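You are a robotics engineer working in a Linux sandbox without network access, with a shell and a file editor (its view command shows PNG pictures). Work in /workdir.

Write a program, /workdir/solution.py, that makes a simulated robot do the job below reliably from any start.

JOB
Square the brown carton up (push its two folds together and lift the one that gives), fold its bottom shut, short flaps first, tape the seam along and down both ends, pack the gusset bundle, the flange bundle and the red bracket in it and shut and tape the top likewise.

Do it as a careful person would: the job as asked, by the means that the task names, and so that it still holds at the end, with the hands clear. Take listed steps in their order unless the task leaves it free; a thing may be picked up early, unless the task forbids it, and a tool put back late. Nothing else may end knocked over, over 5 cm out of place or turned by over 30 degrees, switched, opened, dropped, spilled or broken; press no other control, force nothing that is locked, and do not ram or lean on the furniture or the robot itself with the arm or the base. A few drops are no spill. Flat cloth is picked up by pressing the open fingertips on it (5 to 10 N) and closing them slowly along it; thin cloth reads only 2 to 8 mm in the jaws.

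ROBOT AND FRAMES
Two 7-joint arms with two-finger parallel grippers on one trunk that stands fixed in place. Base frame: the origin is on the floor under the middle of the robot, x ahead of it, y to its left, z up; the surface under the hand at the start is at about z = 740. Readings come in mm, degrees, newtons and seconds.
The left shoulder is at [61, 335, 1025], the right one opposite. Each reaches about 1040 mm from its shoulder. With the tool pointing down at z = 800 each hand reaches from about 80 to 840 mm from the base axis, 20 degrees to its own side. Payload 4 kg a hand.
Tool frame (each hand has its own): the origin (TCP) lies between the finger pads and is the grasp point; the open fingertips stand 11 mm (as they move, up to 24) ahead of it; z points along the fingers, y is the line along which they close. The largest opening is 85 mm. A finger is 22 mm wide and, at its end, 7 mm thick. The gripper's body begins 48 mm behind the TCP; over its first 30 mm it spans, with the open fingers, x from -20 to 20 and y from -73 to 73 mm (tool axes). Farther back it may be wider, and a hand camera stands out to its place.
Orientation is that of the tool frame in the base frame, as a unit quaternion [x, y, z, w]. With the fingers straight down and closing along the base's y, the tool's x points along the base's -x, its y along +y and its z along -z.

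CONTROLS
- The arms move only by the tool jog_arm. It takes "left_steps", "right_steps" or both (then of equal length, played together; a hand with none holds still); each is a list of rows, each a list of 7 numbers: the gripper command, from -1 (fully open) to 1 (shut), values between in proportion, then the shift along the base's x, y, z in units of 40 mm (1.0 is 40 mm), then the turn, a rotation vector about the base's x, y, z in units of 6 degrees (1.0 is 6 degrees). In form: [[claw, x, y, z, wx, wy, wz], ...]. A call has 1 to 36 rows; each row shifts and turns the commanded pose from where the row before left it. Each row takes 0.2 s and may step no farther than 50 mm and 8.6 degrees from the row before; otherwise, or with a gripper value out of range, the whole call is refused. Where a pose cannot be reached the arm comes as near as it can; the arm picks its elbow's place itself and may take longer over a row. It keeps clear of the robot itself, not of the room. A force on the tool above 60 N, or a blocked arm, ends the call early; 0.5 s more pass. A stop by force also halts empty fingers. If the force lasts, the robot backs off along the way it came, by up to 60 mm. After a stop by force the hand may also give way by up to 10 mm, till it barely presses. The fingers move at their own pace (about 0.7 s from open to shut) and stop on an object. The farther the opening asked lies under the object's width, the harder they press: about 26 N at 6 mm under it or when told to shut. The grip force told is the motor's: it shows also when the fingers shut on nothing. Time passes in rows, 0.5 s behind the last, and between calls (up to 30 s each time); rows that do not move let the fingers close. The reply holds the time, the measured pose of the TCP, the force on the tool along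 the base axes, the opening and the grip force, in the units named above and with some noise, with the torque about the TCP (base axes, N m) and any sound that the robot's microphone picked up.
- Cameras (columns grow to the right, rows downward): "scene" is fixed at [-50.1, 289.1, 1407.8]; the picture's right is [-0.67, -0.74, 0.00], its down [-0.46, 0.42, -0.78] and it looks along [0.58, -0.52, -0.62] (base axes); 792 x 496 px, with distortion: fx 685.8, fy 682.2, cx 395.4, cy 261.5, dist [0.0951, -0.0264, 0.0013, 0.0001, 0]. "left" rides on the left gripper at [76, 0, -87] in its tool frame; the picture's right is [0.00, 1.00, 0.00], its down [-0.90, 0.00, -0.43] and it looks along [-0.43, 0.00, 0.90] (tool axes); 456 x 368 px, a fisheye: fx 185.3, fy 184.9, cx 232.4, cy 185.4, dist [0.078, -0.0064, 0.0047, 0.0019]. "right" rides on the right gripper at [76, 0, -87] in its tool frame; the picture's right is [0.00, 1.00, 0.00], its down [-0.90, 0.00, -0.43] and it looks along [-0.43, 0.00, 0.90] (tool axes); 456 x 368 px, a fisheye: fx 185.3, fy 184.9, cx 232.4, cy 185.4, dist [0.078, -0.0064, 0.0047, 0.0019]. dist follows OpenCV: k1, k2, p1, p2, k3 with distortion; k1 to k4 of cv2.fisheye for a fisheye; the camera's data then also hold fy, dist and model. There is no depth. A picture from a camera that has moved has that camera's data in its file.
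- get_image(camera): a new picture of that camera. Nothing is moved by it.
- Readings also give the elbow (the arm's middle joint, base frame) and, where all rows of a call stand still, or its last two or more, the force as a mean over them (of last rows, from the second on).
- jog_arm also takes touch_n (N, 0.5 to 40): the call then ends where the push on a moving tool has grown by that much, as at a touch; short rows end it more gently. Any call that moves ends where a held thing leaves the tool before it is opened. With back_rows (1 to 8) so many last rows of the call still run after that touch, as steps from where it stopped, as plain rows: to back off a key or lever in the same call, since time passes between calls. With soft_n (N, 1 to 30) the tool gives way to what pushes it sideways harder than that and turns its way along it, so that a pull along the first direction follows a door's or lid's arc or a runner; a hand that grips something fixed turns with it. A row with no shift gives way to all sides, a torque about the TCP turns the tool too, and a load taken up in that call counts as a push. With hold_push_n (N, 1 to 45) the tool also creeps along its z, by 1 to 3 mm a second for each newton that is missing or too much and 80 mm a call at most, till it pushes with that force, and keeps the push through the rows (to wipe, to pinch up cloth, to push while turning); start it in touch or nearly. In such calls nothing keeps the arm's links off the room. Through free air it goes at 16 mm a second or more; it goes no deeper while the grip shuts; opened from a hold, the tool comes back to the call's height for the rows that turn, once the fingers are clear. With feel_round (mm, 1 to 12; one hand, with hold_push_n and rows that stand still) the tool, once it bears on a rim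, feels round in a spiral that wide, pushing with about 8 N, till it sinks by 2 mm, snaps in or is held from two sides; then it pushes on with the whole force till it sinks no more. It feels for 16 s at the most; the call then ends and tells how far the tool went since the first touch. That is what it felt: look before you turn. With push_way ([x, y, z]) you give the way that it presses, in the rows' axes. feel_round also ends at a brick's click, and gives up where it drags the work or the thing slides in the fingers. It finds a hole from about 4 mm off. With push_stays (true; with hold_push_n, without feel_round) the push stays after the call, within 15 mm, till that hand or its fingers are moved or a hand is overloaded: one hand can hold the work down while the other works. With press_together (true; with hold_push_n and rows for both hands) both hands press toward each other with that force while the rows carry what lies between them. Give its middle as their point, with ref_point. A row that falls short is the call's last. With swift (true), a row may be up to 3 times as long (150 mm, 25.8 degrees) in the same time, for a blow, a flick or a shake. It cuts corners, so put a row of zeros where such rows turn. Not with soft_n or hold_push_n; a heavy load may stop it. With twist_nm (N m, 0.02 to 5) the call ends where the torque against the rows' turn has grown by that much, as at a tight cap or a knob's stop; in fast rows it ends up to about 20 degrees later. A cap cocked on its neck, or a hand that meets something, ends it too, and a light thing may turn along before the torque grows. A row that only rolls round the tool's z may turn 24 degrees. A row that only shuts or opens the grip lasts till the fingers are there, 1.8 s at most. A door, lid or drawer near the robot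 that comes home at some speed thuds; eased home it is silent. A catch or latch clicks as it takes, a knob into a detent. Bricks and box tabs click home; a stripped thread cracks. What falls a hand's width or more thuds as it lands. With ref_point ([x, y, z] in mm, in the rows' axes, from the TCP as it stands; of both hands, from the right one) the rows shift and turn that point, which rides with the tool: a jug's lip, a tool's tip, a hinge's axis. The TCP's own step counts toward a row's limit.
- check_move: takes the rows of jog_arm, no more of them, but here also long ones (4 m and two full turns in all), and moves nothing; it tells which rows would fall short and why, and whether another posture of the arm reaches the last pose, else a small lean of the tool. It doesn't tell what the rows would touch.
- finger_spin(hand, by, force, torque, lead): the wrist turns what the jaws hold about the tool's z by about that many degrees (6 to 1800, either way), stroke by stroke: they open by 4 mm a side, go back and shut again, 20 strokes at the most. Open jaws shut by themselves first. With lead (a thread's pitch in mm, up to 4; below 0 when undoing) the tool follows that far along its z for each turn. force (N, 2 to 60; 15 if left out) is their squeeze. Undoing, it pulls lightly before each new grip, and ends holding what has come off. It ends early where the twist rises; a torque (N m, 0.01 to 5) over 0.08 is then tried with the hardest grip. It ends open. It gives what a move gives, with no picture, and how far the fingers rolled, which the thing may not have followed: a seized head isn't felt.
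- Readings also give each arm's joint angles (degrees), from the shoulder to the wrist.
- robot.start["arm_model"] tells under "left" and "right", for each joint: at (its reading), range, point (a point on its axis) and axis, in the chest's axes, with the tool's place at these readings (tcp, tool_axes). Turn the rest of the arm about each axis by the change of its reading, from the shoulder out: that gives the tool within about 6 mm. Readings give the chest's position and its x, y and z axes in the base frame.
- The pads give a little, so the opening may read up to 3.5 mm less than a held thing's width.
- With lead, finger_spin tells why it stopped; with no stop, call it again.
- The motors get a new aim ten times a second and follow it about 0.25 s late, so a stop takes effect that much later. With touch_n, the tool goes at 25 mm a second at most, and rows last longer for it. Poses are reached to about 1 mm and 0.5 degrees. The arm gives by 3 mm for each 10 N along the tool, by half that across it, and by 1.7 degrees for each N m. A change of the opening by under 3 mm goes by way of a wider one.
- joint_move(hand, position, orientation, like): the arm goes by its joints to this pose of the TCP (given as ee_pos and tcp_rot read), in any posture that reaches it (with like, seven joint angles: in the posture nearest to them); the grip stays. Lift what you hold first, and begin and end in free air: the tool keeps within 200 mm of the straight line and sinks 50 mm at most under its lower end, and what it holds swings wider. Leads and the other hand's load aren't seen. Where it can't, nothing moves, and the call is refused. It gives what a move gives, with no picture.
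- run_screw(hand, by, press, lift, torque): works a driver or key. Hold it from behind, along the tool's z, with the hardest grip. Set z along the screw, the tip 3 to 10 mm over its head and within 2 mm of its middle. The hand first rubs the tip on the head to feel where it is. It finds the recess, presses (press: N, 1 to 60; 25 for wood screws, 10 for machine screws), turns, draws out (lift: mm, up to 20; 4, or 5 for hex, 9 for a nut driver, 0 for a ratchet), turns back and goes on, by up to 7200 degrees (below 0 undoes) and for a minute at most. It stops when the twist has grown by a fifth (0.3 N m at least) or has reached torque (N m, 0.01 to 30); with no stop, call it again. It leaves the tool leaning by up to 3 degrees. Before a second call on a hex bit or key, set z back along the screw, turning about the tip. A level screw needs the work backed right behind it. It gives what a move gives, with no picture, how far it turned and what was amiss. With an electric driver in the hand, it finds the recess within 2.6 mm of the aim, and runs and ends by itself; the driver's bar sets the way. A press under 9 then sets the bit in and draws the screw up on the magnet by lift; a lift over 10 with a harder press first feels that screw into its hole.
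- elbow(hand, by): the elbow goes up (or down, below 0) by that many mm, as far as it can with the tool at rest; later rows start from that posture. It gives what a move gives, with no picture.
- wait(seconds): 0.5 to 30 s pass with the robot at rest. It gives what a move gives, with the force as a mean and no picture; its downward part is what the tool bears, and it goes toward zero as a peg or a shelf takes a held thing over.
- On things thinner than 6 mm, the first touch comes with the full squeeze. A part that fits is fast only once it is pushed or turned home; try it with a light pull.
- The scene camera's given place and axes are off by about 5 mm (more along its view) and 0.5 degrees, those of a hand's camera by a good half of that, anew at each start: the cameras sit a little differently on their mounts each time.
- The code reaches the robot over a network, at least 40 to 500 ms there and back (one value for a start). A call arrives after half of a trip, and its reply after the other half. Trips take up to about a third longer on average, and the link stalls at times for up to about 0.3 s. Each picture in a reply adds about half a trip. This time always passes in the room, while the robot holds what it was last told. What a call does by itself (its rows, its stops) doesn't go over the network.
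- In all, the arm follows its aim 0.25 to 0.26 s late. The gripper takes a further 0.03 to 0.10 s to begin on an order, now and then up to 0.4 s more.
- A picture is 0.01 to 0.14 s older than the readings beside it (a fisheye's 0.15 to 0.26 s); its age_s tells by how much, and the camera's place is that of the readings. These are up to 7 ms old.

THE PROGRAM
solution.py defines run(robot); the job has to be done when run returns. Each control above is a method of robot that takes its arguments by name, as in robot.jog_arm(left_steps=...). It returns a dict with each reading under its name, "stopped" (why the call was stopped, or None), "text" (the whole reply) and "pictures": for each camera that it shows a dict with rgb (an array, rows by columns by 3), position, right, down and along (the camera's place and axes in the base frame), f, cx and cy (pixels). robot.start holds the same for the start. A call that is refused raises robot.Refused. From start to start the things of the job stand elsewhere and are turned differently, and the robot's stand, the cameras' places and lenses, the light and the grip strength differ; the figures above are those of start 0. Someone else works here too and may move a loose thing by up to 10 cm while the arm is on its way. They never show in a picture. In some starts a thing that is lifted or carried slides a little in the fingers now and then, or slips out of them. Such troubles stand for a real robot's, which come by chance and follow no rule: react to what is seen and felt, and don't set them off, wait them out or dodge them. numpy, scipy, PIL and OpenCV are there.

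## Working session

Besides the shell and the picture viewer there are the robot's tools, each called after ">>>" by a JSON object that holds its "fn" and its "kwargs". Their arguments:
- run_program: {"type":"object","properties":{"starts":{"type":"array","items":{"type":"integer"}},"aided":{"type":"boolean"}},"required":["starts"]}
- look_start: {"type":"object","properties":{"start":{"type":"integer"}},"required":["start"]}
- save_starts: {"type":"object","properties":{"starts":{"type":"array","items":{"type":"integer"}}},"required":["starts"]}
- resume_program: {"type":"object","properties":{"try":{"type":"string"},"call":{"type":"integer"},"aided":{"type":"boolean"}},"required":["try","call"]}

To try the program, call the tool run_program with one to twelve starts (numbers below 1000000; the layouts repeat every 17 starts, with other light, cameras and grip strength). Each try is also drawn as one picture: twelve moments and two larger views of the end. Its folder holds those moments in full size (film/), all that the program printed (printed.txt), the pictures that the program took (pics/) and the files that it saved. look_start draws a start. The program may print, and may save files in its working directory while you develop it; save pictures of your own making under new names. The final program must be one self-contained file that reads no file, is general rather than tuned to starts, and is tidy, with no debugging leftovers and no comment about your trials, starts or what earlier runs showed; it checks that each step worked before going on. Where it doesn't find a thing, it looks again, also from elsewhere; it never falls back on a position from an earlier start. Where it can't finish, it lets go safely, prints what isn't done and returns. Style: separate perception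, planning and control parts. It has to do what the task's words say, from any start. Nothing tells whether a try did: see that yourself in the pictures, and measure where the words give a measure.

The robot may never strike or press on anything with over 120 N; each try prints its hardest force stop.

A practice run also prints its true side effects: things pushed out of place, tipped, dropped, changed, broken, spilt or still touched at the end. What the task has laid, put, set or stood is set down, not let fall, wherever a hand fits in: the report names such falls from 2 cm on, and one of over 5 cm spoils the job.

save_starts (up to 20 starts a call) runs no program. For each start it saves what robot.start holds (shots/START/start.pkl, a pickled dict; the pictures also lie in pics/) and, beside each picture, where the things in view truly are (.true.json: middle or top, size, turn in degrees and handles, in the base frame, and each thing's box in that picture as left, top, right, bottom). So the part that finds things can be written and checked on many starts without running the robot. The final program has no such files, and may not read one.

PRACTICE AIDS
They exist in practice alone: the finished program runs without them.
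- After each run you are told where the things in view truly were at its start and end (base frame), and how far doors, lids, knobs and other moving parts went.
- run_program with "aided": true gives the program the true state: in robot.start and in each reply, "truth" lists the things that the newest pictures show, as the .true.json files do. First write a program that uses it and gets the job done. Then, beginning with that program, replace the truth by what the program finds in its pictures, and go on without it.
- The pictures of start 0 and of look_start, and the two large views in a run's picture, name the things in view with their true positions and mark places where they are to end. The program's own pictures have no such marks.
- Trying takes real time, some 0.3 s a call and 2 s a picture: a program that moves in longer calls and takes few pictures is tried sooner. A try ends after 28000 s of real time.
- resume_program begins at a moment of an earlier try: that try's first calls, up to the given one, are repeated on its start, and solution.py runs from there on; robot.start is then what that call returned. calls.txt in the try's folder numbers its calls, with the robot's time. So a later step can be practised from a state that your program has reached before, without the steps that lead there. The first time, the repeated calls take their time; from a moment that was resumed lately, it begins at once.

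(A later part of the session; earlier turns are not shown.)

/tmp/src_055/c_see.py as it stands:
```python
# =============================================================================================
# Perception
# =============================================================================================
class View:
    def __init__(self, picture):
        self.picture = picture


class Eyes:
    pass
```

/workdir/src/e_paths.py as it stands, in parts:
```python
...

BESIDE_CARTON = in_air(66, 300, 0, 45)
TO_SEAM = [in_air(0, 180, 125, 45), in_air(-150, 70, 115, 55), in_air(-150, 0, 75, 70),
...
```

```bash
cd /workdir && sed -i 's/BESIDE_CARTON = in_air(66, 300, 0, 45)/BESIDE_CARTON = in_air(50, 260, 0, 45)/' src/e_paths.py && cat src/a_base.py src/b_dims.py src/d_arm.py
```

```text
"""Erect a flat carton, tape its bottom, pack three goods in it, then shut and tape its top.

Parts: geometry helpers and dimensions, perception (pictures to poses), planning (poses to
hand paths and arm postures), control (paths to robot calls) and the steps of the job.
Lengths are in mm, angles in degrees, forces in N; poses are in the robot's base frame.
"""
from collections import namedtuple
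from functools import cached_property, partial
from itertools import product

import cv2
import numpy as np
from scipy import ndimage, optimize
from scipy.spatial.transform import Rotation

# =============================================================================================
# Geometry
# =============================================================================================
X, Y, Z = np.eye(3)
HANDS = ("left", "right")
END = {"left": -1, "right": 1}      # the end of the carton's long axis that each hand serves

Pose = namedtuple("Pose", "p R gap", defaults=[None])    # gap: opening asked for, None to keep


class Trouble(Exception):
    """A step of the job did not work."""


def sin(deg):
    return np.sin(np.radians(deg))


def cos(deg):
    return np.cos(np.radians(deg))


def unit(v):
    return np.asarray(v, float) / np.linalg.norm(v)


def heading(deg):
    return np.array([cos(deg), sin(deg), 0.0])


def heading_of(v):
    return np.degrees(np.arctan2(v[1], v[0]))


def nearest_turn(angle, to, period=360):
    """The angle, changed by whole periods to lie as near to `to` as it can."""
    return to + (angle - to + period / 2) % period - period / 2


def rot(axis, deg):
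    x, y, z = axis
    k = np.array([[0, -z, y], [z, 0, -x], [-y, x, 0]])
    return np.eye(3) + sin(deg) * k + (1 - cos(deg)) * k @ k


def turn_between(r0, r1):
    """Rotation vector in degrees that takes the axes r0 to r1."""
    return Rotation.from_matrix(r1 @ r0.T).as_rotvec(degrees=True)


def axes(z, x):
    """Axes with this z, and their x as near to the given one as it can be."""
    z = unit(z)
    x = unit(x - z * (x @ z))
    return np.column_stack([x, np.cross(z, x), z])


def placed(point, R, local, gap=None):
    """Hand pose that puts the tool-frame point `local` at `point`."""
    return Pose(point - R @ np.asarray(local, float), R, gap)


def shifted(pose, by):
    return pose._replace(p=pose.p + by)


def between(a, b, k):
    turn = Rotation.from_rotvec(k * turn_between(a.R, b.R), degrees=True).as_matrix()
    return Pose(a.p + k * (b.p - a.p), turn @ a.R, b.gap)


class Place(namedtuple("Place", "origin yaw")):
    """Where a thing stands: a point of it and the heading of its long axis."""

    @property
    def along(self):
        return heading(self.yaw)

    @property
    def across(self):
        return heading(self.yaw + 90)

    @property
    def R(self):
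        return rot(Z, self.yaw)

    def at(self, along=0.0, across=0.0, up=0.0):
        return self.origin + self.R @ [along, across, up]

    def local(self, point):
        return (point - self.origin) @ self.R

    def moved(self, along=0.0, across=0.0, up=0.0):
        return Place(self.at(along, across, up), self.yaw)

    def turned(self, by):
        return Place(self.origin, self.yaw + by)

    def agrees(self, other, mm, deg):
        return (np.linalg.norm(self.origin - other.origin) < mm
                and abs(nearest_turn(self.yaw - other.yaw, 0)) < deg)


def at_height(place, z):
    return Place(np.array([place.origin[0], place.origin[1], z]), place.yaw)


# =============================================================================================
# Dimensions
# =============================================================================================
BENCH = 740.0
CLEAR_HEIGHT = 1075.0       # hands at this height pass over everything on the bench
GUN_FLIGHT_HEIGHT = 1135.0  # and so does the gun that hangs from a hand at this height
SKIM_HEIGHT = BENCH + 52    # with its roller at this height, the gun just clears the bench
CARRY_HEIGHT = 990.0        # a good held at this height passes over the upright carton
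FINGER_HALF = 11.0          # half the width of a finger
FULL_GAP = 85.0

# The carton, between the middles of its boards. Its long axis points to the right hand's end.
# While it lies on a wall, its Place is on the bench under that wall's middle; once it stands,
# its Place is the middle of its body.
LENGTH, WIDTH, BOARD, FLAP, SLOT = 220.0, 150.0, 4.0, 76.0, 6.0
HALF_LENGTH, HALF_WIDTH = 114.0, 79.0               # to the outer faces
SHORT_HINGE, LONG_HINGE, TOP, FLOOR = 44.0, 48.0, 50.0, -42.0   # heights over the middle
# Its three stances, each named by the height of its Place.
LYING, INVERTED, UPRIGHT = BENCH, BENCH + LONG_HINGE + FLAP, BENCH + TOP

# shear: the angle between neighbouring walls; short, long: how far the flaps are folded in,
# those of the top once it is upright and before that those of the bottom; shut: they lie flat.
Shape = namedtuple("Shape", "stance shear short long shut", defaults=[90.0, 0.0, 0.0, False])
FLAT = Shape(LYING, 2.0)
ON_ITS_SIDE = (*(Shape(LYING, shear) for shear in (80, 66, 50, 25)), FLAT)
SQUARE_ENOUGH = 68.0
SHORT_REST, LONG_REST = 90.0, 53.0      # where flaps stay once their creases are set

# Where both arms reach well: to fold, pack and turn over, and to run the gun along the seam.
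FOLDING_SPOT = Place(np.array([440.0, -195.0, 0.0]), -90.0)
TAPING_SPOT = Place(np.array([425.0, -222.0, 0.0]), -141.0)
TAPING_SWIVEL = 55.0        # with the right elbow out this far, the gun keeps clear of the arm
# Where the search for the gun and for the goods begins.
GUN_SIDE, GOODS_SIDE = np.array([470.0, -550.0, BENCH]), np.array([500.0, 130.0, BENCH])

# The tape gun in its own frame: x along the handle to the roller, z up while it lies.
GUN_HEIGHT = 29.0
ROLLER, ROLLER_RADIUS = np.array([141.5, -50.5, 0.0]), 12.0
GUN_TIP = np.array([152.0, -50.0, -GUN_HEIGHT])
HANDLE_Y, HANDLE_END = -17.5, -130.0
ROLL_MIDDLE, ROLL_RADIUS = (37.3, 9.8), 54.3
ON_HANDLE = (-48.0, 4.0)    # x and z of where the fingers take it
# The hand's lean from upright as it takes the handle, and toward the gun once that has drooped.
GRIP_SLANT, HELD_SLANT = 20.0, 49.0

# grip_along, grip_up: where the fingertips take it; slot: its place along the carton.
Good = namedtuple("Good", "name colour grip_along grip_up slot symmetric")
GOODS = (Good("gusset bundle", "grey", -25.0, 5.0, 56.0, False),
         Good("flange bundle", "grey", 0.0, 5.0, -52.0, True),
         Good("red bracket", "red", 0.0, 12.0, 2.0, True))
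TRAY_TOP = BENCH + 5


def shut(stance):
    return Shape(stance, 90.0, 90.0, 90.0, True)


def gun_hold(slant, along, up):
    """A hold: the hand's pose in the gun's frame, its fingers either side of the handle."""
    R = axes([sin(slant), 0, -cos(slant)], np.array([cos(slant), 0, sin(slant)]))
    return Pose(np.array([along, HANDLE_Y, up]), R)


def slant_of(hold):
    return np.degrees(np.arctan2(hold.R[0, 2], -hold.R[2, 2]))


# =============================================================================================
# Planning: arm postures
# =============================================================================================
class ArmModel:
    """Kinematics of one arm. It foresees the postures that the arm takes along a path."""

    def __init__(self, start, hand):
        model = start["arm_model"][hand]
        chest, origin = np.array(start["chest axes"]).T, np.array(start["chest position"])
        self.outward = -END[hand]
        self.zero = np.array(model["at"])
        self.low, self.high = np.array(model["range"]).T
        self.points = np.array(model["point"]) @ chest.T + origin
        self.axes = np.array([unit(chest @ axis) for axis in model["axis"]])
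        self.tool = Pose(chest @ model["tcp"] + origin, chest @ np.array(model["tool_axes"]).T)
        self.straight, points, joint_axes = self.forward(np.zeros(7))
        self.shoulder = points[1]
        self.upper, self.fore = np.diff(points[[1, 3, 5], 2])
        self.hand_length = self.straight.p[2] - points[5, 2]
        self.signs = np.sign([axis @ (Y if i % 2 else Z) for i, axis in enumerate(joint_axes)])

    def forward(self, q):
        """Tool pose, and a point on and the axis of each joint."""
        R, shift, points, joint_axes = np.eye(3), np.zeros(3), [], []
        for point, axis, angle in zip(self.points, self.axes, q - self.zero):
            points.append(R @ point + shift)
            joint_axes.append(R @ axis)
            R = R @ rot(axis, angle)
            shift = points[-1] - R @ point
        tool = Pose(R @ self.tool.p + shift, R @ self.tool.R)
        return tool, np.array(points), np.array(joint_axes)

    def wrist(self, pose):
        return pose.p - pose.R[:, 2] * self.hand_length

    def stretch(self, pose):
        return np.linalg.norm(self.wrist(pose) - self.shoulder)

    def elbow_circle(self, wrist):
        """Unit vectors from the shoulder: to the wrist, square to that upward, and outward."""
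        line = unit(wrist - self.shoulder)
        up = unit(Z - line * line[2])
        return line, up, self.outward * np.cross(up, line)

    def posture(self, pose, swivel):
        """Joint angles for a pose, with the elbow swung outward by `swivel`."""
        wrist, reach = self.wrist(pose), self.stretch(pose)
        line, up, out = self.elbow_circle(wrist)
        ahead = (self.upper ** 2 - self.fore ** 2 + reach ** 2) / (2 * reach)
        aside = np.sqrt(max(self.upper ** 2 - ahead ** 2, 1.0))
        upper = unit(line * ahead + aside * (cos(swivel) * up + sin(swivel) * out))
        fore = unit(wrist - self.shoulder - upper * self.upper)
        hinge = self.signs[3] * unit(np.cross(upper, fore))
        bend = np.degrees(np.arccos(upper @ fore))
        frames = [np.column_stack([np.cross(hinge, v), hinge, v]) for v in (upper, fore)]

        def euler(R, sign):
            a, b, c = Rotation.from_matrix(R).as_euler("ZYZ", degrees=True)
            return [a, b, c] if sign > 0 else [a + 180, -b, c + 180]

        q = [*euler(frames[0], self.signs[1]), self.signs[3] * bend,
             *euler(frames[1].T @ pose.R @ self.straight.R.T, self.signs[5])]
        return self.follow(nearest_turn(np.array(q) * self.signs, 0), pose)[0]

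    def follow(self, q, pose):
        """The least joint motion that reaches a nearby pose; also the joints' points."""
        for _ in range(3):
            tool, points, joint_axes = self.forward(q)
            error = np.r_[(pose.p - tool.p) / 300, np.radians(turn_between(tool.R, pose.R))]
            if np.linalg.norm(error) < 2e-3:
                break
            J = np.vstack([np.cross(joint_axes, tool.p - points).T / 300, joint_axes.T])
            q = q + np.degrees(J.T @ np.linalg.solve(J @ J.T + 1e-4 * np.eye(6), error))
        return q, points

    def ease(self, q, path):
        """The least room, in degrees, to joint limits and to awkward elbows along a path."""
        room, before = np.inf, path[0]
        for goal in path:
            count = max(np.linalg.norm(goal.p - before.p) / 35,
                        np.linalg.norm(turn_between(before.R, goal.R)) / 8)
            for k in np.linspace(0, 1, int(count) + 2)[1:]:
                pose = between(before, goal, k)
                q, points = self.follow(q, pose)
                _, up, out = self.elbow_circle(points[5])
                elbow = points[3] - self.shoulder
                swivel = np.degrees(np.arctan2(elbow @ out, elbow @ up))
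                limits = np.minimum(q - self.low, self.high - q) * [.5, 1, .3, 1.5, .3, 1, .5]
                room = min(room, limits.min(), (swivel + 40) / 2, (95 - swivel) / 2,
                           np.hypot(q[1], 4) if abs(q[1]) < 15 else np.inf,
                           (self.upper + self.fore - 3 - self.stretch(pose)) / 2)
                if room < -10:
                    return room
            before = goal
        return room

    def best_posture(self, path):
        """The posture at the path's first pose that leaves most room along it, and that room."""
        postures = [self.posture(path[0], swivel) for swivel in (20, 35, 5, 50, -10, 65)]
        room, q = max(((self.ease(q, path), q) for q in postures), key=lambda way: min(way[0], 25))
        return q, room

    def easiest(self, path_of, choices, enough):
        """The first choice whose path leaves enough room, or else the one that leaves most."""
        rooms = []
        for choice in choices:
            rooms.append(self.best_posture(path_of(choice))[1])
            if rooms[-1] >= enough:
                break
        return choices[np.argmax(rooms)]

    def raised(self, pose, height=CLEAR_HEIGHT):
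        """The pose at a clear height, drawn toward the shoulder till the arm is not stretched."""
        pose = shifted(pose, Z * max(0.0, height - pose.p[2]))
        for _ in range(40):
            if self.stretch(pose) > 685:
                pose = shifted(pose, 10 * unit((self.shoulder - self.wrist(pose)) * [1, 1, 0]))
        return pose

    def flight(self, q, start, goal):
        """Free-air path. The hand twists the long way round where the short way has no room."""
        def split(R):
            axis = np.cross(-Z, R[:, 2])
            size = np.linalg.norm(axis)
            swing = Rotation.from_rotvec(axis / max(size, 1e-9) * np.arctan2(size, -R[2, 2]))
            return swing.as_rotvec(degrees=True), heading_of(swing.inv().apply(R[:, 0]))

        def path(twist):
            count = int(max(abs(twist), np.linalg.norm(swing1 - swing0)) / 16)
            return [Pose(start.p + k * (goal.p - start.p),
                         Rotation.from_rotvec(swing0 + k * (swing1 - swing0), True).as_matrix()
                         @ axes(-Z, heading(twist0 + k * twist)), goal.gap)
                    for k in np.linspace(0, 1, count + 2)[1:]]

        (swing0, twist0), (swing1, twist1) = split(start.R), split(goal.R)
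        short = nearest_turn(twist1 - twist0, 0)
        if abs(short) < 45:
            return path(short)
        ways = [path(short), path(short - 360 * np.sign(short))]
        return max(ways, key=lambda way: min(self.ease(q, [start] + way), 8))
```

```bash
cd /workdir && cat src/c_see.py
```

```text
# =============================================================================================
# Perception: pictures
# =============================================================================================
BINS = 8                # directions in which edges are looked for
TAPE_CONTRAST = 0.035   # the least by which tape is redder than card, even in a glare

# tray, bench: the shares of these in what surrounds a patch of colour.
Blob = namedtuple("Blob", "place area tray bench")


def edge_filters(angle):
    """A pair of filters that answer to steps and to thin lines with their normal at `angle`."""
    v, u = np.mgrid[-5:6, -5:6]
    n, t = (u * cos(angle) + v * sin(angle)) / 1.15, (v * cos(angle) - u * sin(angle)) / 2.2
    bell = np.exp(-(n * n + t * t) / 2)
    step, line = n * bell, (n * n - (n * n * bell).sum() / bell.sum()) * bell
    return 2 * step / np.abs(step).sum(), 1.7 * line / np.abs(line).sum()


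class View:
    """A picture of a hand's fisheye camera: where points fall in it, its colours and its edges."""

    def __init__(self, picture, hand, mount_error=np.zeros(3)):
        self.position = picture["position"] + hand.R @ mount_error
        self.axes = np.array([picture[axis] for axis in ("right", "down", "along")], float)
        self.focal = np.array([picture["f"], picture["fy"]])
        self.centre = np.array([picture["cx"], picture["cy"]])
        self.dist, self.hand = np.array(picture["dist"], float), hand
        r, g, b = np.log(np.asarray(picture["rgb"], np.float32) + 12).transpose(2, 0, 1)
        self.tint = np.dstack([r - g, g - b, g])
        self.lit = ndimage.binary_erosion(ndimage.binary_fill_holes(np.exp(g) > 22), iterations=4)
        self.free = self.lit & ~self.behind_fingers()

    def pixels(self, points):
        x, y, z = np.moveaxis((points - self.position).astype(np.float32)
                              @ self.axes.T.astype(np.float32), -1, 0)
        aside = np.hypot(x, y) + 1e-6
        angle = np.minimum(np.arctan2(aside, z), 1.5)
        scale = angle * np.polyval([*self.dist[::-1], 1], angle * angle) / aside
        return np.stack([x * scale, y * scale], -1) * self.focal + self.centre

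    def behind_fingers(self):
        reach = 24 - 13 * (self.hand.gap / FULL_GAP) ** 2
        tips = [[FINGER_HALF, side * (self.hand.gap / 2 + 9), reach] for side in (-1, 1)]
        (left, row), (right, _) = self.pixels(self.hand.p + tips @ self.hand.R.T)
        v, u = np.indices(self.lit.shape)
        return v > row - 10 + 0.9 * np.maximum(0, np.maximum(left - 8 - u, u - right - 8))

    @cached_property
    def between_fingers(self):
        tips = [[-FINGER_HALF, side * (self.hand.gap / 2 - 4), 11] for side in (-1, 1)]
        (left, row), (right, _) = self.pixels(self.hand.p + tips @ self.hand.R.T)
        v, u = np.indices(self.lit.shape)
        return (left < u) & (u < right) & (v < row + 35)

    @cached_property
    def edges(self):
        """How strong an edge of each direction is at each pixel."""
        tint = self.tint * np.float32([2.5, 2.5, 1])
        energy = np.array([np.sqrt(sum(np.square(cv2.filter2D(tint, -1, kernel)).sum(2)
                                       for kernel in edge_filters(180 * i / BINS)))
                           for i in range(BINS)])
        return np.maximum(energy - np.roll(energy, BINS // 2, 0), 0)

    @cached_property
    def near_edges(self):
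        """How sure it is that an edge of each direction lies within a few pixels."""
        disc = cv2.getStructuringElement(cv2.MORPH_ELLIPSE, (5, 5))
        return np.array([cv2.GaussianBlur(cv2.dilate(sureness(edges) * self.free, disc), (0, 0), 1)
                         for edges in self.edges])

    @cached_property
    def hue(self):
        """How much redder than green, and greener than blue, each pixel is than the bench."""
        a, b, light = cv2.GaussianBlur(self.tint, (0, 0), 0.8).transpose(2, 0, 1)
        wood = self.free & (a > 0.02) & (b > 0.12) & (a + b < 0.75) & (light > np.log(100))
        return a - np.median(a[wood]), b - np.median(b[wood])

    def coloured(self, colour):
        a, b = self.hue
        return self.free & {
            "red": (a > 0.22) & (a - b > 0.36),
            "grey": (b < -0.13) & (b - a < 0.05) & (a < 0.04) & (self.tint[..., 2] > np.log(58)),
            "green": (a < -0.2) & (b - a > 0.08),
            "wood": (np.abs(a) < 0.2) & (b > -0.1)}[colour]

    def blobs(self, colour, height, step=2.0):
        """The patches of a colour, taken to lie on a level plane."""
        offsets = np.arange(-440, 440, step)
        plane = np.stack(np.broadcast_arrays(self.position[0] + offsets,
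                                             self.position[1] + offsets[:, None], height), -1)
        pixels = self.pixels(plane)
        patches = cv2.morphologyEx(self.at(self.coloured(colour), pixels).astype(np.uint8),
                                   cv2.MORPH_OPEN, np.ones((2, 2)))
        grounds = [self.at(self.coloured(ground), pixels) for ground in ("green", "wood")]
        for outline in cv2.findContours(patches, cv2.RETR_LIST, cv2.CHAIN_APPROX_NONE)[0]:
            area = -cv2.contourArea(outline, True) * step ** 2
            if 300 < area < 12000:
                middle, (length, width), yaw = cv2.minAreaRect(outline)
                around = np.zeros_like(patches)
                cv2.ellipse(around, (middle, (length + 16, width + 16), yaw), 1, 4)
                tray, bench = (ground[around > 0].mean() for ground in grounds)
                yield Blob(Place(plane[0, 0] + [middle[0] * step, middle[1] * step, 0],
                                 yaw + 90 * (width > length)), area, tray, bench)

    def at(self, image, pixels, *layer):
        """The image's values at the nearest pixels; beyond its border, zero."""
        u, v = np.moveaxis(np.rint(pixels).astype(int), -1, 0)
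        rows, columns = self.lit.shape
        inside = (u >= 0) & (u < columns) & (v >= 0) & (v < rows)
        return image[(*layer, v * inside, u * inside)] * inside

    def lines(self, points, steps):
        """For short edges in space: pixels, unit normals, bins of direction, lengths in pixels."""
        pixels = self.pixels(points)
        du, dv = np.moveaxis(self.pixels(points + steps / 4) - pixels, -1, 0) * 4
        length = np.hypot(du, dv) + 1e-6
        bins = np.rint(np.arctan2(du, -dv) * BINS / np.pi).astype(int) % BINS
        return pixels, np.stack([-dv, du], -1) / length[..., None], bins, length

    def sees(self, sketch):
        """Which of a sketch's edge points are hidden neither by the fingers nor by its boards."""
        seen = self.at(self.free, self.pixels(sketch.points))
        rays = sketch.points - self.position
        margin = 1 - 7 / np.linalg.norm(rays, axis=1)
        for corner, a, b in sketch.boards:
            inverse = np.linalg.inv(np.column_stack([a, b, np.cross(a, b)]))
            start, way = inverse @ (self.position - corner), rays @ inverse.T
            k = -start[2] / (way[:, 2] + 1e-12)
            hit = start[:2] + k[:, None] * way[:, :2]
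            seen &= ~((k > 0) & (k < margin) & (np.abs(hit - 0.5) < 0.495).all(1))
        return seen


def sureness(strength):
    return strength ** 2 / (strength ** 2 + 0.03 ** 2)


# =============================================================================================
# Perception: sketches of the things, and how they are fitted to pictures
# =============================================================================================
# points, steps: middles and spans of short pieces of edge; boards: (corner, side, side) each.
Sketch = namedtuple("Sketch", "points steps boards", defaults=[()])
# A way for the gun to lie: its frame's pose from a Place GUN_HEIGHT over the bench, and its looks.
Lie = namedtuple("Lie", "p R sketch")


def sketch_of(lines, spacing, weights=None, boards=()):
    """A sketch of lines, each given by its corners."""
    points, steps = [], []
    for line, weight in zip(lines, weights or [1] * len(lines)):
        for a, b in zip(line, line[1:]):
            count = max(1, int(np.linalg.norm(b - a) / spacing + 0.87))
            points.append(a + np.outer(np.arange(count) + 0.5, b - a) / count)
            steps.append(np.tile(weight * (b - a) / count, (count, 1)))
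    return Sketch(np.vstack(points), np.vstack(steps), boards)


def posed(sketch, p, R):
    return Sketch(p + sketch.points @ R.T, sketch.steps @ R.T)


def polygon(z, *corners):
    return np.array([(x, y, z) for x, y in corners + corners[:1]], float)


def circle(z, x, y, radius):
    angles = np.linspace(0, 360, int(radius / 2) + 9)[1:]
    return polygon(z, *zip(x + radius * cos(angles), y + radius * sin(angles)))


def roll_rim(z, first, last, radius=ROLL_RADIUS):
    angles = np.linspace(first, last, int((last - first) / 10) + 1)
    return polygon(z, *(ROLL_MIDDLE + radius * np.transpose([cos(angles), sin(angles)])))[:-1]


def edge_on_sketch(up):
    """The gun on its edge, with this sign of its y upward."""
    handle = polygon(HANDLE_Y + 10.8 * up, (-38, -9.5), (-154, -9.5), (-154, 9.5), (-38, 9.5))
    roller = polygon(ROLLER[1], (129.5, -25), (153.5, -25), (153.5, 25), (129.5, 25))
    plate = PLATE[1:4] if up > 0 else PLATE[4:]
    return sketch_of([handle[:4, [0, 2, 1]], roller[:4, [0, 2, 1]], plate,
                      *[roll_rim(z, 90 * up - 70, 90 * up + 70) for z in (-24, 24)]], 6)


def lie_of(sketch, height, pitch, roll):
    R = rot(Y, pitch) @ rot(X, roll)
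    return Lie(height * Z, R, posed(sketch, height * Z, R))


HANDLE = polygon(0, (-38, -28.3), (-154, -28.3), (-154, -6.7), (-38, -6.7))[:4]
PLATE = polygon(-28, (-38, -28.5), (-38, 25), (69, 24), (154, -46), (147, -54))
GUN_SKETCH = sketch_of([roll_rim(24, 0, 360, 37.2), roll_rim(24, 0, 360), circle(26, 142.4, -50, 12),
                        polygon(9.5, (-154, -28.3), (-21, -28.3), (-21, -6.7), (-154, -6.7))], 6)
FACE_UP = lie_of(GUN_SKETCH, 0, 0, 0)
FACE_DOWN = lie_of(sketch_of([PLATE, HANDLE - 9.5 * Z, roll_rim(-24, 15, 140, 37.2),
                              roll_rim(-24, 10, 155)], 6), -2, -3.7, 180)
GUN_LIES = (FACE_UP, FACE_DOWN,
            lie_of(edge_on_sketch(1), 16.6, -6.5, 90),      # on its roller
            lie_of(edge_on_sketch(-1), 20.7, -21.3, -90),   # on its roll
            lie_of(edge_on_sketch(-1), 12, -35, -90))       # and with its handle off the bench

# Each good as it may lie on its broad side; the gusset bundle looks different when upside down.
GOOD_SKETCHES = {
    "gusset bundle": [
        sketch_of([polygon(18, (-40, -25), (40, -25), (40, -13), (-12, 25), (-40, 25)) * mirror,
                   circle(18, 2.5, -6.5, 6) * mirror, polygon(18, (-24, -25), (-24, 25))[:2]], 4)
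        for mirror in ([1, 1, 1], [1, -1, 1])],
    "flange bundle": [
        sketch_of([polygon(24, *[(side * x, side * y) for side in (1, -1) for x, y in (
            (10, -22), (37, -9), (42, -4), (42, 4), (37, 9), (10, 22), (0, 24))]),
                   circle(24, 0, 0, 16), circle(24, 32.5, 0, 4.5), circle(24, -32.5, 0, 4.5)], 4)],
    "red bracket": [
        sketch_of([np.array([(-40, y, 6), (-14, y, 36), (14, y, 36), (40, y, 6)]) for y in (-23, 23)]
                  + [np.array([(x, -24, 4), (x, 24, 4)]) for x in (-40, 40)]
                  + [circle(4, x, 0, 4.3) for x in (-24, 24)], 4)]}


def fingers_sketch(hand):
    """The inner faces of the wide open finger pads, and the light strips along their sides."""
    face = [(-9.1, 42.6, -25.2), (-9.1, 42.6, 10.1), (10.4, 42.6, 10.1)]
    strip = [(10.4, y, z) for y, z in ((45, 10.1), (50.6, 10.1), (50.6, -25.2), (45, -25.2))]
    return sketch_of([hand.p + (np.array(line) * [1, side, 1]) @ hand.R.T
                      for line in (face, strip + strip[:1]) for side in (-1, 1)], 2)


def carton_sketch(place, shape):
    """The outlines of the outer faces of all walls and flaps; a crease counts as it is bent."""
    lying = shape.stance == LYING
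    sideways, upward = (Z, -place.across) if lying else (place.across, Z)
    long, short = LENGTH * place.along, WIDTH * (place.along * cos(shape.shear)
                                                 + sideways * sin(shape.shear))
    first = place.at(-LENGTH / 2, 0, BOARD) if lying else place.origin - (long + short) / 2
    corners = first + np.array([0 * long, long, long + short, short, 0 * long])
    lines, weights, boards = [], [], []
    for i, (a, b) in enumerate(zip(corners, corners[1:])):
        run = unit(b - a)
        out = np.cross(run, upward)
        hinge, angle = (SHORT_HINGE, shape.short) if i % 2 else (LONG_HINGE, shape.long)
        ends = [corner + BOARD * out for corner in (a, b)]
        boards.append((a + BOARD / 2 * out - hinge * upward, b - a, 2 * hinge * upward))
        for side, fold, shut in ((upward, angle, shape.shut),
                                 (-upward, 0, shape.stance == UPRIGHT)):
            fold = 90 if shut else fold
            root = a + BOARD / 2 * out + hinge * side + SLOT / 2 * run
            width, height = b - a - SLOT * run, FLAP * (side * cos(fold) - out * sin(fold))
            boards.append((root, width, height))
            face = root + BOARD / 2 * (out * cos(fold) + side * sin(fold))
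            edges = [[end, end + hinge * side] for end in ends]
            if not shut or i % 2 == 0:
                edges += [[face, face + height], [face + width, face + width + height]]
            if not shut:
                edges.append([face + height, face + height + width])
            lines += [[end + hinge * side for end in ends], *edges]
            weights += [np.interp(fold, [10, 40], [0.2, 1])] + [1] * len(edges)
    return sketch_of(lines, 7, weights, boards)


def match(views, sketch):
    """How surely the sketch's visible edges lie on edges of the pictures, from 0 to 1."""
    support = total = 0.0
    for view in views:
        seen = view.sees(sketch)
        pixels, normals, bins, lengths = view.lines(sketch.points[seen], sketch.steps[seen])
        strength = [view.at(view.edges, pixels + k * normals, bins) for k in (-1, 0, 1)]
        support += lengths @ sureness(np.max(strength, 0))
        total += lengths.sum()
    return support / max(total, 60)


def scan(views, sketch, place, reach, turn, step):
    """The best few places for a sketch, within `reach` and `turn` of where it is drawn."""
    offsets = np.arange(-(reach // step), reach // step + 1) * step
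    shifts = np.array([(x, y, 0) for x in offsets for y in offsets], np.float32)
    size = np.linalg.norm((sketch.points - place.origin)[:, :2], axis=1).max()
    turns = np.linspace(-turn, turn, 2 * int(np.radians(turn) * size / step / 1.5 + 1) + 1)
    scores = np.zeros((len(turns), len(shifts)))
    for view in views:
        seen = np.flatnonzero(view.sees(sketch) | (not sketch.boards))
        seen = seen[::len(seen) // 110 + 1]
        weights = view.lines(sketch.points[seen], sketch.steps[seen])[3]
        for score, angle in zip(scores, turns):
            R = rot(Z, angle).T
            points = (sketch.points[seen] - place.origin) @ R + place.origin + shifts[:, None]
            pixels, _, bins, _ = view.lines(points, sketch.steps[seen] @ R)
            score += view.at(view.near_edges, pixels, bins) @ weights / max(weights.sum(), 1)
    peaks = scores.reshape(len(turns), len(offsets), -1)
    peaks = (peaks * (peaks == ndimage.maximum_filter(peaks, 3))).ravel()
    return [Place(place.origin + shifts[best % len(shifts)], place.yaw + turns[best // len(shifts)])
            for best in np.argsort(-peaks)[:4]]


def refine(views, draw, values, spreads):
    """The values, each known to its spread, for which draw(values) lies on the pictures' edges."""
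    first = values = np.array(values, float)
    for reach in (7, 5, 4, 3, 2, 2):
        sketch = draw(values)
        nudged = [draw(values + 0.1 * nudge).points for nudge in np.eye(len(values))]
        rows, misses = [np.diag(1 / np.array(spreads))], [(first - values) / spreads]
        for view in views:
            seen = view.sees(sketch)
            pixels, normals, bins, lengths = view.lines(sketch.points[seen], sketch.steps[seen])
            miss, sure = nearest_edges(view, pixels, normals, bins, reach)
            weights = np.sqrt(sure * lengths / 10 / (1 + (2 * miss / reach) ** 2))
            slopes = [10 * ((view.pixels(points[seen]) - pixels) * normals).sum(1)
                      for points in nudged]
            rows.append(np.transpose(slopes) * weights[:, None])
            misses.append(miss * weights)
        values = values + np.linalg.lstsq(np.vstack(rows), np.hstack(misses), rcond=None)[0]
    return values


def nearest_edges(view, pixels, normals, bins, reach):
    """How far along its normal each pixel's nearest clear edge lies, and how sure that is."""
    offsets = np.arange(-reach - 0.5, reach + 0.6, 0.5)
    u, v = np.moveaxis(pixels[:, None] + offsets[:, None] * normals[:, None], -1, 0)
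    strength = ndimage.map_coordinates(view.edges, [bins[:, None] + 0 * u, v, u], order=1)
    middle, offsets = strength[:, 1:-1], offsets[1:-1]
    sure = sureness(middle) * ((middle >= strength[:, :-2]) & (middle >= strength[:, 2:]))
    best = np.argmax(sure * middle ** 0.25 * np.exp(-(offsets / reach) ** 2), 1)
    return offsets[best], sure[np.arange(len(best)), best]


def mount_error(picture, hand):
    """How far a hand's camera sits from its given place, told by where it sees the fingers."""
    view = View(picture, hand)
    view.free = view.lit

    def draw(error):
        return fingers_sketch(shifted(hand, -hand.R @ error))

    errors = [refine([view], draw, guess, [10] * 3) for guess in product((-5, 0, 5), repeat=3)]
    error = max(errors, key=lambda error: match([view], draw(error)))
    return error if match([view], draw(error)) > 0.8 else np.zeros(3)


def fit_lying(view, sketch, seed, reach, turn=180):
    """(match, Place) of a rigid thing that lies within `reach` and `turn` of a Place."""
    def place(values):
        return Place(np.array([*values[:2], seed.origin[2]]), values[2])

    def draw(values):
        return posed(sketch, place(values).origin, place(values).R)

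    starts = scan([view], posed(sketch, seed.origin, seed.R), seed, reach, turn, reach / 6)
    fits = [refine([view], draw, [*start.origin[:2], start.yaw], [20] * 3) for start in starts]
    return best_of((match([view], draw(values)), place(values)) for values in fits)


def best_of(fits):
    return max(fits, key=lambda fit: fit[0], default=(0, None))


def sure_of(fits, least):
    score, found = best_of(fits)
    return found if score > least else None


# =============================================================================================
# Perception: finding the things
# =============================================================================================
def fit_carton(views, guess, shape, turn):
    """(match, (Place, Shape)) of the carton, in about this shape and near the guess."""
    def read(values):
        return (Place(np.array([*values[:2], shape.stance]), values[2]),
                Shape(shape.stance, *values[3:], shape.shut))

    place = at_height(guess, shape.stance)
    spreads = [20, 20, 10, 3 if shape.shear > 8 else 0.01, *[0.1 if shape.stance == LYING else 8] * 2]
    fits = [read(refine(views, lambda values: carton_sketch(*read(values)),
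                        [*start.origin[:2], start.yaw, *shape[1:4]], spreads))
            for start in [place, *scan(views, carton_sketch(place, shape), place, 126, turn, 7)]]
    return best_of((match(views, carton_sketch(*found)), found) for found in fits)


def find_carton(views, guess, shapes, turn=30):
    """The carton's place and shape, if it is seen in about one of these shapes."""
    fits = []
    for shape in shapes:
        score, found = fit_carton(views, guess, shape, turn)
        # From above, the open carton's rim has the outline of the shut one; tape tells them apart.
        doubtful = shape.shut and shape.stance != LYING and len(shapes) > 1
        if not doubtful or tape_contrasts(views, found[0]).max() > 0.1:
            fits.append((score, found))
            if score > 0.81:
                break
    return sure_of(fits, 0.75)


def fit_gun(view, seeds, lies, reach, turn):
    """(match, (Place, Lie)) of the tape gun for each of these lies near each of these places."""
    fits = [(fit_lying(view, lie.sketch, seed, reach, turn), lie)
            for seed, lie in product(seeds, lies)]
    return [(score, (place, lie)) for (score, place), lie in fits]


def find_gun(view):
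    """The tape gun's place and lie, found from its red hub or else from its red handle."""
    hubs = [at_height(blob.place, BENCH + GUN_HEIGHT) for blob in view.blobs("red", BENCH + 53)
            if blob.area > 2800]
    handles = [blob.place.turned(turn).moved(90) for blob in view.blobs("red", BENCH + GUN_HEIGHT)
               if blob.area > 1200 and blob.tray < 0.5 for turn in (0, 180)]
    return (sure_of(fit_gun(view, hubs, [FACE_UP], 45, 180), 0.9)
            or sure_of(fit_gun(view, handles, GUN_LIES, 36, 30), 0.87))


def find_gun_again(view, place):
    return sure_of(fit_gun(view, [place], GUN_LIES, 18, 8), 0.75)


def find_hold(view):
    """How the hand that took the picture holds the gun."""
    def draw(values):
        hold = gun_hold(*values)
        R = view.hand.R @ hold.R.T
        return posed(GUN_SKETCH, view.hand.p - R @ hold.p, R)

    fits = [refine([view], draw, [slant, along, 3], [10] * 3)
            for slant in range(12, 60, 5) for along in (-76, -66, -56, -46)]
    return sure_of([(match([view], draw(values)), gun_hold(*values)) for values in fits], 0.8)


def find_good(good, view, carton, dropped_at=None):
    """Where a good lies outside the carton. One that was dropped may not lie on its broad side."""
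    others = [other for other in GOODS if other.colour == good.colour and other != good]
    fits, toppled = [], []
    for blob in view.blobs(good.colour, TRAY_TOP + 18):
        if blob.area < 900 or blob.tray + blob.bench < 0.6 or within(carton, blob.place.origin):
            continue
        seed = at_height(blob.place, TRAY_TOP if blob.tray > blob.bench else BENCH)
        own, *rivals = [best_of(fit_lying(view, sketch, seed, 24)
                                for sketch in GOOD_SKETCHES[each.name]) for each in [good, *others]]
        rival = best_of(rivals)[0]
        if own[0] > rival:
            fits.append(own)
        if dropped_at is not None and rival < 0.88 and blob.area < 5500:
            nearness = 1 - np.linalg.norm(seed.origin - dropped_at) / 200
            toppled.append((nearness, seed.moved(-good.grip_along)))
    return sure_of(fits, 0.87) or sure_of(toppled, 0)


def within(carton, point):
    return bool(np.all(np.abs(carton.local(point)[:2]) < [HALF_LENGTH, HALF_WIDTH]))


def area_packed(colour, view, carton):
    """How much of a colour is seen inside the open carton."""
    return sum(blob.area for blob in view.blobs(colour, carton.origin[2] + FLOOR + 18)
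               if within(carton, blob.place.origin))


def tape_contrasts(views, carton):
    """How much the seam's line differs in hue from the card beside it, at points along it."""
    stations = ([((along, 0, TOP), Z) for along in np.linspace(-100, 100, 11)]
                + [((end * HALF_LENGTH, 0, TOP - down), end * carton.along)
                   for end in (-1, 1) for down in (12, 24, 36)])
    across = np.outer([-10, -7, 7, 10, -50, -42, 42, 50], carton.across)
    contrasts = np.zeros(len(stations))
    for view, (i, (point, normal)) in product(views, enumerate(stations)):
        pixels = view.pixels(carton.at(*point) + across)
        facing = unit(view.position - carton.at(*point)) @ normal
        if facing > 0.25 and view.at(view.free | view.between_fingers, pixels).all():
            a, b = (np.diff(view.at(hue, pixels).reshape(2, -1).mean(1))[0] for hue in view.hue)
            contrasts[i] = max(contrasts[i], -a + abs(b) / 3)
    return contrasts
```

```bash
cd /workdir && cat src/e_paths.py
```

```text
# =============================================================================================
# Planning: hand poses
# =============================================================================================
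CLAMP_GAP, FOLD_GAP = 55.0, 30.0


def both_hands(pose_of, *args, **options):
    return {hand: pose_of(hand, *args, **options) for hand in HANDS}


def in_turn(steps):
    """[{hand: pose}, ...] as {hand: [poses]}."""
    return {hand: [step[hand] for step in steps] for hand in steps[0]}


def lifted(step, by):
    return {hand: shifted(pose, Z * by) for hand, pose in step.items()}


def looking(model, target):
    """A point of the bench in the middle of what the fingers leave of the camera's view."""
    way = unit((target - model.shoulder) * [1, 1, 0])
    over = model.shoulder + way * max((target - model.shoulder) @ way - 45, 320)
    return model.raised(Pose(over, axes(-Z, way), FULL_GAP))


def parked(hand):
    return Pose(np.array([400.0, -195.0 - END[hand] * 340, CLEAR_HEIGHT]), axes(-Z, X))


def leaning(hand, carton, lean):
    """Fingers down, camera toward this hand's end of the carton, wrist leant that way."""
    outward = END[hand] * carton.along
    return axes(-outward * sin(lean) - Z * cos(lean), outward)


# ---- squaring
def folds(carton, shear):
    """The carton's left fold on the bench, and the right fold that rises."""
    return (carton.at(-LENGTH / 2, 0, 5),
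            carton.at(LENGTH / 2 + WIDTH * cos(shear), 0, 5 + WIDTH * sin(shear)))


def on_folds(carton, shear, push_left, push_right):
    """Fingertips against the two folds, leaning out of the way of the walls as these rise."""
    low, high = folds(carton, shear)
    lean_left = np.interp(shear, [20, 75, 90, 115, 130], [0, 20, 30, 40, 50])
    lean_right = np.interp(shear, [20, 60, 130], [0, 25, 50])
    low = low + carton.along * push_left + Z * (22 * sin(lean_left) - 3.5)
    return {"left": placed(low, leaning("left", carton, lean_left),
                           [-FINGER_HALF, 0, 23], FOLD_GAP),
            "right": placed(high + push_right * unit(low - high),
                            leaning("right", carton, -lean_right),
                            [-FINGER_HALF, 0, 14], FOLD_GAP)}


def on_flat_carton(carton, up):
    """Fingertips on top of the flat carton, near its folds."""
    return lifted(on_folds(carton, FLAT.shear, 50, 50), 3.5 + up)


def squaring(carton, shear):
    """Steps that raise the right fold to well past square, as the card springs back.

    The carton is slid into the room that it frees, away from what lies beside its left fold.
    """
    steps = []
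    for angle in (6, 10, 20, 30, 45, 60, 75, 90, 100, 115, 130):
        if angle > shear:
            slide = 0.9 * WIDTH * max(0.0, cos(shear) - max(cos(angle), 0.0))
            steps.append(on_folds(carton.moved(slide), angle,
                                  np.interp(angle, [6, 10, 20, 30], [18, 12, 8, 3]),
                                  np.interp(angle, [6, 10, 20, 30], [13, 9, 5, 0])))
    return steps, carton.moved(slide + 22)


# ---- carrying the carton between both hands
def clamp_from_side(hand, carton, half, roll, tilt):
    """Open fingertips on an end wall, `half` from the carton's middle, the hand behind them.

    At roll 0 the camera hangs below the hand; at 90 it faces the robot. Tilt takes the wrist
    away from the camera's side.
    """
    outward = END[hand] * carton.along
    back = rot(-carton.along, roll) @ Z
    edge = FINGER_HALF * np.sign(tilt)
    R = axes(-outward * cos(tilt) - back * sin(tilt), -back)
    return placed(carton.origin + outward * half + back * edge, R, [-edge, 0, 21], CLAMP_GAP)


def clamp_from_above(hand, carton, half, up, gap=CLAMP_GAP, roll=10):
    """Open fingers flat against an end wall, pointing down."""
    R = rot(carton.along, -roll * END[hand]) @ leaning(hand, carton, 6)
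    return placed(carton.at(END[hand] * half, 0, up), R, [-FINGER_HALF, 0, 21], gap)


def on_the_way(start, goal, k):
    return Place(start.origin + k * (goal.origin - start.origin),
                 start.yaw + k * nearest_turn(goal.yaw - start.yaw, 0))


def sliding(models, carton, goal):
    """Steps that come down beside the standing carton's ends, clamp it and slide it to a goal.

    A hand leans aside along its wall where it would come too near to its shoulder.
    """
    way = [on_the_way(carton, goal, k) for k in np.linspace(0, 1, 7)]
    stages = [(carton, 138, 115), (carton, 130, 20), *[(place, 107, 20) for place in way]]

    def path(hand, roll):
        return [clamp_from_above(hand, *stage, roll=roll) for stage in stages]

    paths = [path(hand, models[hand].easiest(partial(path, hand), (10, 30, -30), 4)) for hand in HANDS]
    return [dict(zip(HANDS, poses)) for poses in zip(*paths)]


def standing_up(carton, shear):
    """Stages (place, roll, tilt) that take the lying carton onto its top flaps."""
    middle = carton.moved(WIDTH / 2 * cos(shear), 0, WIDTH / 2 * sin(shear) - 6)
    high = at_height(FOLDING_SPOT, 900)
    return ([(middle, 0, 48), (middle.moved(up=35), 0, 48)]
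            + [(on_the_way(middle.moved(up=35), high, k), 0, 48 - 28 * k ** 2) for k in (0.5, 1)]
            + [(high, roll, max(1, 20 - roll / 3)) for roll in range(15, 91, 15)]
            + [(at_height(high, INVERTED + up), 90, 1) for up in (20, -15)])


def turning_over(carton):
    """Stages (place, roll, tilt) that take the carton from its top flaps onto its bottom."""
    high = at_height(FOLDING_SPOT, INVERTED + 65)
    return ([(carton, 20, 35), (carton.moved(up=65), 20, 35)]
            + [(high, 20, tilt) for tilt in (25, 15, 5, 0)]
            + [(high, 20 - roll, 0) for roll in range(15, 181, 15)]
            + [(high, -160, tilt) for tilt in (-5, -15, -25, -35)]
            + [(at_height(high, UPRIGHT + up), -160, -35) for up in (20, -22)])


# ---- flaps
def on_short_flap(hand, carton, angle, off=0.0):
    """Shut fingertips on the outer face of this hand's short flap, folded in by `angle`."""
    outward = END[hand] * carton.along
    R = leaning(hand, carton, np.interp(angle, [130, 160], [25, 8]))
    normal = outward * cos(angle) + Z * sin(angle)
    point = (carton.at(END[hand] * (HALF_LENGTH - 2), 0, SHORT_HINGE)
             + 53 * (Z * cos(angle) - outward * sin(angle)) + normal * (2 + off))
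    return placed(point, R, [-FINGER_HALF * np.sign(normal @ R[:, 0]), 0, 24], 0)


def on_long_flap(hand, carton, angle, off=0.0):
    """Shut fingertips on a long flap: the left hand has the near one, the right the far one."""
    outward, R = END[hand] * carton.across, leaning(hand, carton, 45)
    normal = outward * cos(angle) + Z * sin(angle)
    point = (carton.at(0, END[hand] * (HALF_WIDTH - 2), LONG_HINGE)
             + 58 * (Z * cos(angle) - outward * sin(angle)) + normal * (2 + off))
    return placed(point, R, [FINGER_HALF, -7 * np.sign(outward @ R[:, 1]), 24], 0)


def holding_down(carton, along, up, across=0.0):
    """Open left hand with a fingertip on each long flap, `up` over the shut carton's top."""
    way = heading(carton.yaw + 45)
    R = axes(way * sin(50) - Z * cos(50), Z)
    return placed(carton.at(along, across, TOP + up), R, [-FINGER_HALF, 0, 21], FULL_GAP)


# ---- the tape gun
def hand_on_gun(gun, hold, gap=None):
    return Pose(gun.p + gun.R @ hold.p, gun.R @ hold.R, gap)


def gun_on_tip(place, pitch):
    """The gun at its place on the bench, its handle raised by `pitch` about its tip."""
    return placed(place.at(*GUN_TIP), place.R @ rot(Y, pitch), GUN_TIP)


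def taking_gun(place, slant):
    """The hand behind the gun's handle, on it, and lifting it as the gun droops onto the hand."""
    grip = gun_hold(slant, *ON_HANDLE)
    on_handle, *lifting = [hand_on_gun(gun_on_tip(place, share * (HELD_SLANT - slant)), grip)
                           for share in (0, 0.35, 0.7, 1)]
    return [*[shifted(on_handle, -back * on_handle.R[:, 2])._replace(gap=45) for back in (110, 60, 0)],
            *[pose._replace(R=on_handle.R) for pose in lifting]]


def as_if_face_up(place, lie):
    """Where the gun would lie face up to have its handle where it is in this lie."""
    handle = np.array([ON_HANDLE[0], HANDLE_Y, 0])
    return place.moved(*(lie.p + lie.R @ handle - handle))


def gun_hanging(place, hold):
    """The gun with its tip at its place, as it hangs in this hold from a hand that took it."""
    return gun_on_tip(place, max(0.0, slant_of(hold) - GRIP_SLANT))


def skimming(place, goal, hold):
    """The hand's way from the gun's place to a pose of the gun, so low that a fall does no harm.

    The gun stays flat as long as it can, for so it would land face up.
    """
    flat = gun_hanging(place, hold)
    start, end = (np.array([*(gun.p + gun.R @ ROLLER)[:2], SKIM_HEIGHT]) for gun in (flat, goal))
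    return [hand_on_gun(placed(start + k * (end - start), between(flat, goal, k * k).R, ROLLER), hold)
            for k in np.linspace(0, 1, 9)]


def way_to_tip_gun(place, lie):
    """Shut fingertips push against the top of the roll of a gun that stands on its edge."""
    R = place.R @ lie.R
    top = place.origin + place.R @ lie.p + R @ [*ROLL_MIDDLE, 0] + 36 * Z
    hand = axes(-Z, heading(nearest_turn(place.yaw, 0, 180)))
    return [placed(top + out * R[:, 2] + up * Z, hand, [0, 0, 24], 0)
            for out, up in ((50, 70), (50, 0), (-15, 0))]


def on_handle_end(place, face, facing, pitch, slant=0.0):
    """The hand on the end of the gun's handle, which is raised about the gun's tip."""
    tip, end = GUN_TIP * [1, face, 1], np.array([HANDLE_END, face * HANDLE_Y, -3])
    return Pose(place.at(*(tip + rot(Y, pitch) @ (end - tip))),
                axes(place.along * sin(slant) - Z * cos(slant), facing * place.along))


def way_to_turn_gun(model, place, home):
    """Paths that lift a face-down gun till it hangs, take it home and lay it down face up.

    It turns in the fingers, and its tip is drawn over the bench, so the hand stays in reach.
    """
    def way(facing):
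        lifting = [on_handle_end(place.moved(-1.8 * pitch), -1, facing, pitch)
                   for pitch in (0, 20, 40, 60, 90)]
        laying = [on_handle_end(home, 1, -facing, pitch, min(35, 15 + pitch / 2))
                  for pitch in (75, 62, 48, 35, 24, 12, 1)]
        lifting[-1] = model.raised(lifting[-1], 1050)
        q, room = model.best_posture(lifting[::-1])
        flight = model.flight(q, lifting[-1], shifted(laying[0], 15 * Z))
        return min(room, model.ease(q, [lifting[-1], *flight, *laying])), lifting, flight, laying

    return best_of(way(facing) for facing in (1, -1))[1:]


def gun_rolling(carton, point, pitch):
    """The gun with its roller at a point in the carton's frame; its handle leads at `pitch`."""
    x = -(carton.along * cos(pitch) + Z * sin(pitch))
    return placed(carton.at(*point), axes(carton.across, x), ROLLER)


def roller_give(hand, roller, force):
    """How far a force on the roller moves it, by the give of the arm that holds the gun."""
    lever = roller - hand.p
    return (hand.R @ ([0.15, 0.15, 0.3] * (force @ hand.R))
            + np.radians(1.7e-3) * np.cross(np.cross(lever, force), lever))


# The roller's middle in the carton's frame, the gun's pitch, and the force on the roller.
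Roll = namedtuple("Roll", "point pitch push")


def in_air(along, across, up, pitch):
    return Roll(np.array([along, across, up], float), pitch, np.zeros(3))


def on_carton(along, up, facing, pitch, force):
    """The roller on a point of the carton whose face looks up, tipped by `facing` along it."""
    normal = np.array([sin(facing), 0.0, cos(facing)])
    return Roll(np.array([along, 0.0, up]) + ROLLER_RADIUS * normal, pitch, force * normal)


BESIDE_CARTON = in_air(50, 260, 0, 45)
TO_SEAM = [in_air(0, 180, 125, 45), in_air(-150, 70, 115, 55), in_air(-150, 0, 75, 70),
           in_air(-146, 0, -12, 88)]
FIRST_TAIL = [on_carton(-HALF_LENGTH, up, -90, 88, 5.8) for up in (-12, 24)]
# The long flaps end short of the end wall, so the roller climbs the first edge in two steps.
OVER_FIRST_EDGE = [on_carton(along, up, facing, 88, force) for along, up, facing, force in (
    (-HALF_LENGTH, 42, -90, 5.8), (-HALF_LENGTH, 45, -55, 5.8), (-107, TOP, -40, 5.8),
    (-104, TOP, -25, 6), (-90, TOP, -15, 6.8), (-62, TOP, 0, 7.5))]
ALONG_SEAM = [on_carton(along, TOP, 0, pitch, 8)
              for along, pitch in ((-62, 88), (-10, 86), (45, 82), (104, 75))]
# Pressing with the handle low would pry the gun in the jaws, so the roller passes the second
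# edge lightly.
TO_EDGE = [on_carton(104, TOP, 0, 65, 3), on_carton(107, TOP, 0, 30, 2)]
ROUND_EDGE = [on_carton(112, TOP, 0, 27, 2), in_air(121, 0, 63, 24), in_air(128, 0, 56, 21),
              in_air(130, 0, 48, 20), in_air(130, 0, 40, 20)]
DOWN_SECOND_END = [on_carton(HALF_LENGTH, up, 90, 20, 5.6) for up in (40, 24)]
SECOND_TAIL = [on_carton(HALF_LENGTH, -7, 90, 20, 5.6)]
CUTTING = [on_carton(HALF_LENGTH, -7, 90, pitch, 5) for pitch in range(42, 67, 4)]
FROM_SEAM = [in_air(152, 0, -5, 45), in_air(156, 130, -5, 45)]


def way_to_carton(place, carton, hold):
    """The low way from the gun's place to beside the carton."""
    return skimming(place, gun_rolling(carton, *BESIDE_CARTON[:2]), hold)


def hand_for_roll(carton, roll, hold):
    """The hand's aim for a roll, deeper by what the arm gives under its push."""
    hand = hand_on_gun(gun_rolling(carton, roll.point, roll.pitch), hold)
    return shifted(hand, -roller_give(hand, carton.at(*roll.point), carton.R @ roll.push))


# ---- goods
def on_good(good, place, up=0.0, gap=None):
    return Pose(place.at(good.grip_along, 0, good.grip_up + 22.5 + up), axes(-Z, place.along), gap)


def in_slot(good, carton, side, up=0.0):
    """The hand that holds a good `up` over its slot, its camera on that side of the carton.

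    It leans away from the nearer end wall and, higher up, keeps to the carton's middle.
    """
    lean = good.slot / 3 * np.interp(up, [95, 200], [1, 0])
    R = rot(carton.across, -lean) @ axes(-Z, side * carton.across)
    along = good.slot * np.interp(up, [22, 95, 200], [1, 0.5, 0])
    return Pose(carton.at(along, -20 * side, FLOOR + good.grip_up + 22.5 + up), R)


def way_to_pack(model, good, place, carton):
    """Of the ways round to take a good and to set it in, the one that leaves the arm most room."""
    places = [place, place.turned(180)][:1 + good.symmetric]
    ways = []
    for place, side in product(places, (1, -1)):
        taking = [on_good(good, place, 100, 72), on_good(good, place), on_good(good, place, 50),
                  model.raised(on_good(good, place), CARRY_HEIGHT)]
        setting = [in_slot(good, carton, side, up) for up in (200, 95, 0)]
        q, room = model.best_posture(taking[::-1])
        room = min(room, model.ease(q, [taking[-1], *model.flight(q, taking[-1], setting[0]),
                                        *setting]))
        ways.append((min(room, 12) + side, place, side,
                     [*taking, *model.flight(q, taking[-1], setting[0]), *setting]))
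    return max(ways, key=lambda way: way[0])[1:]
```

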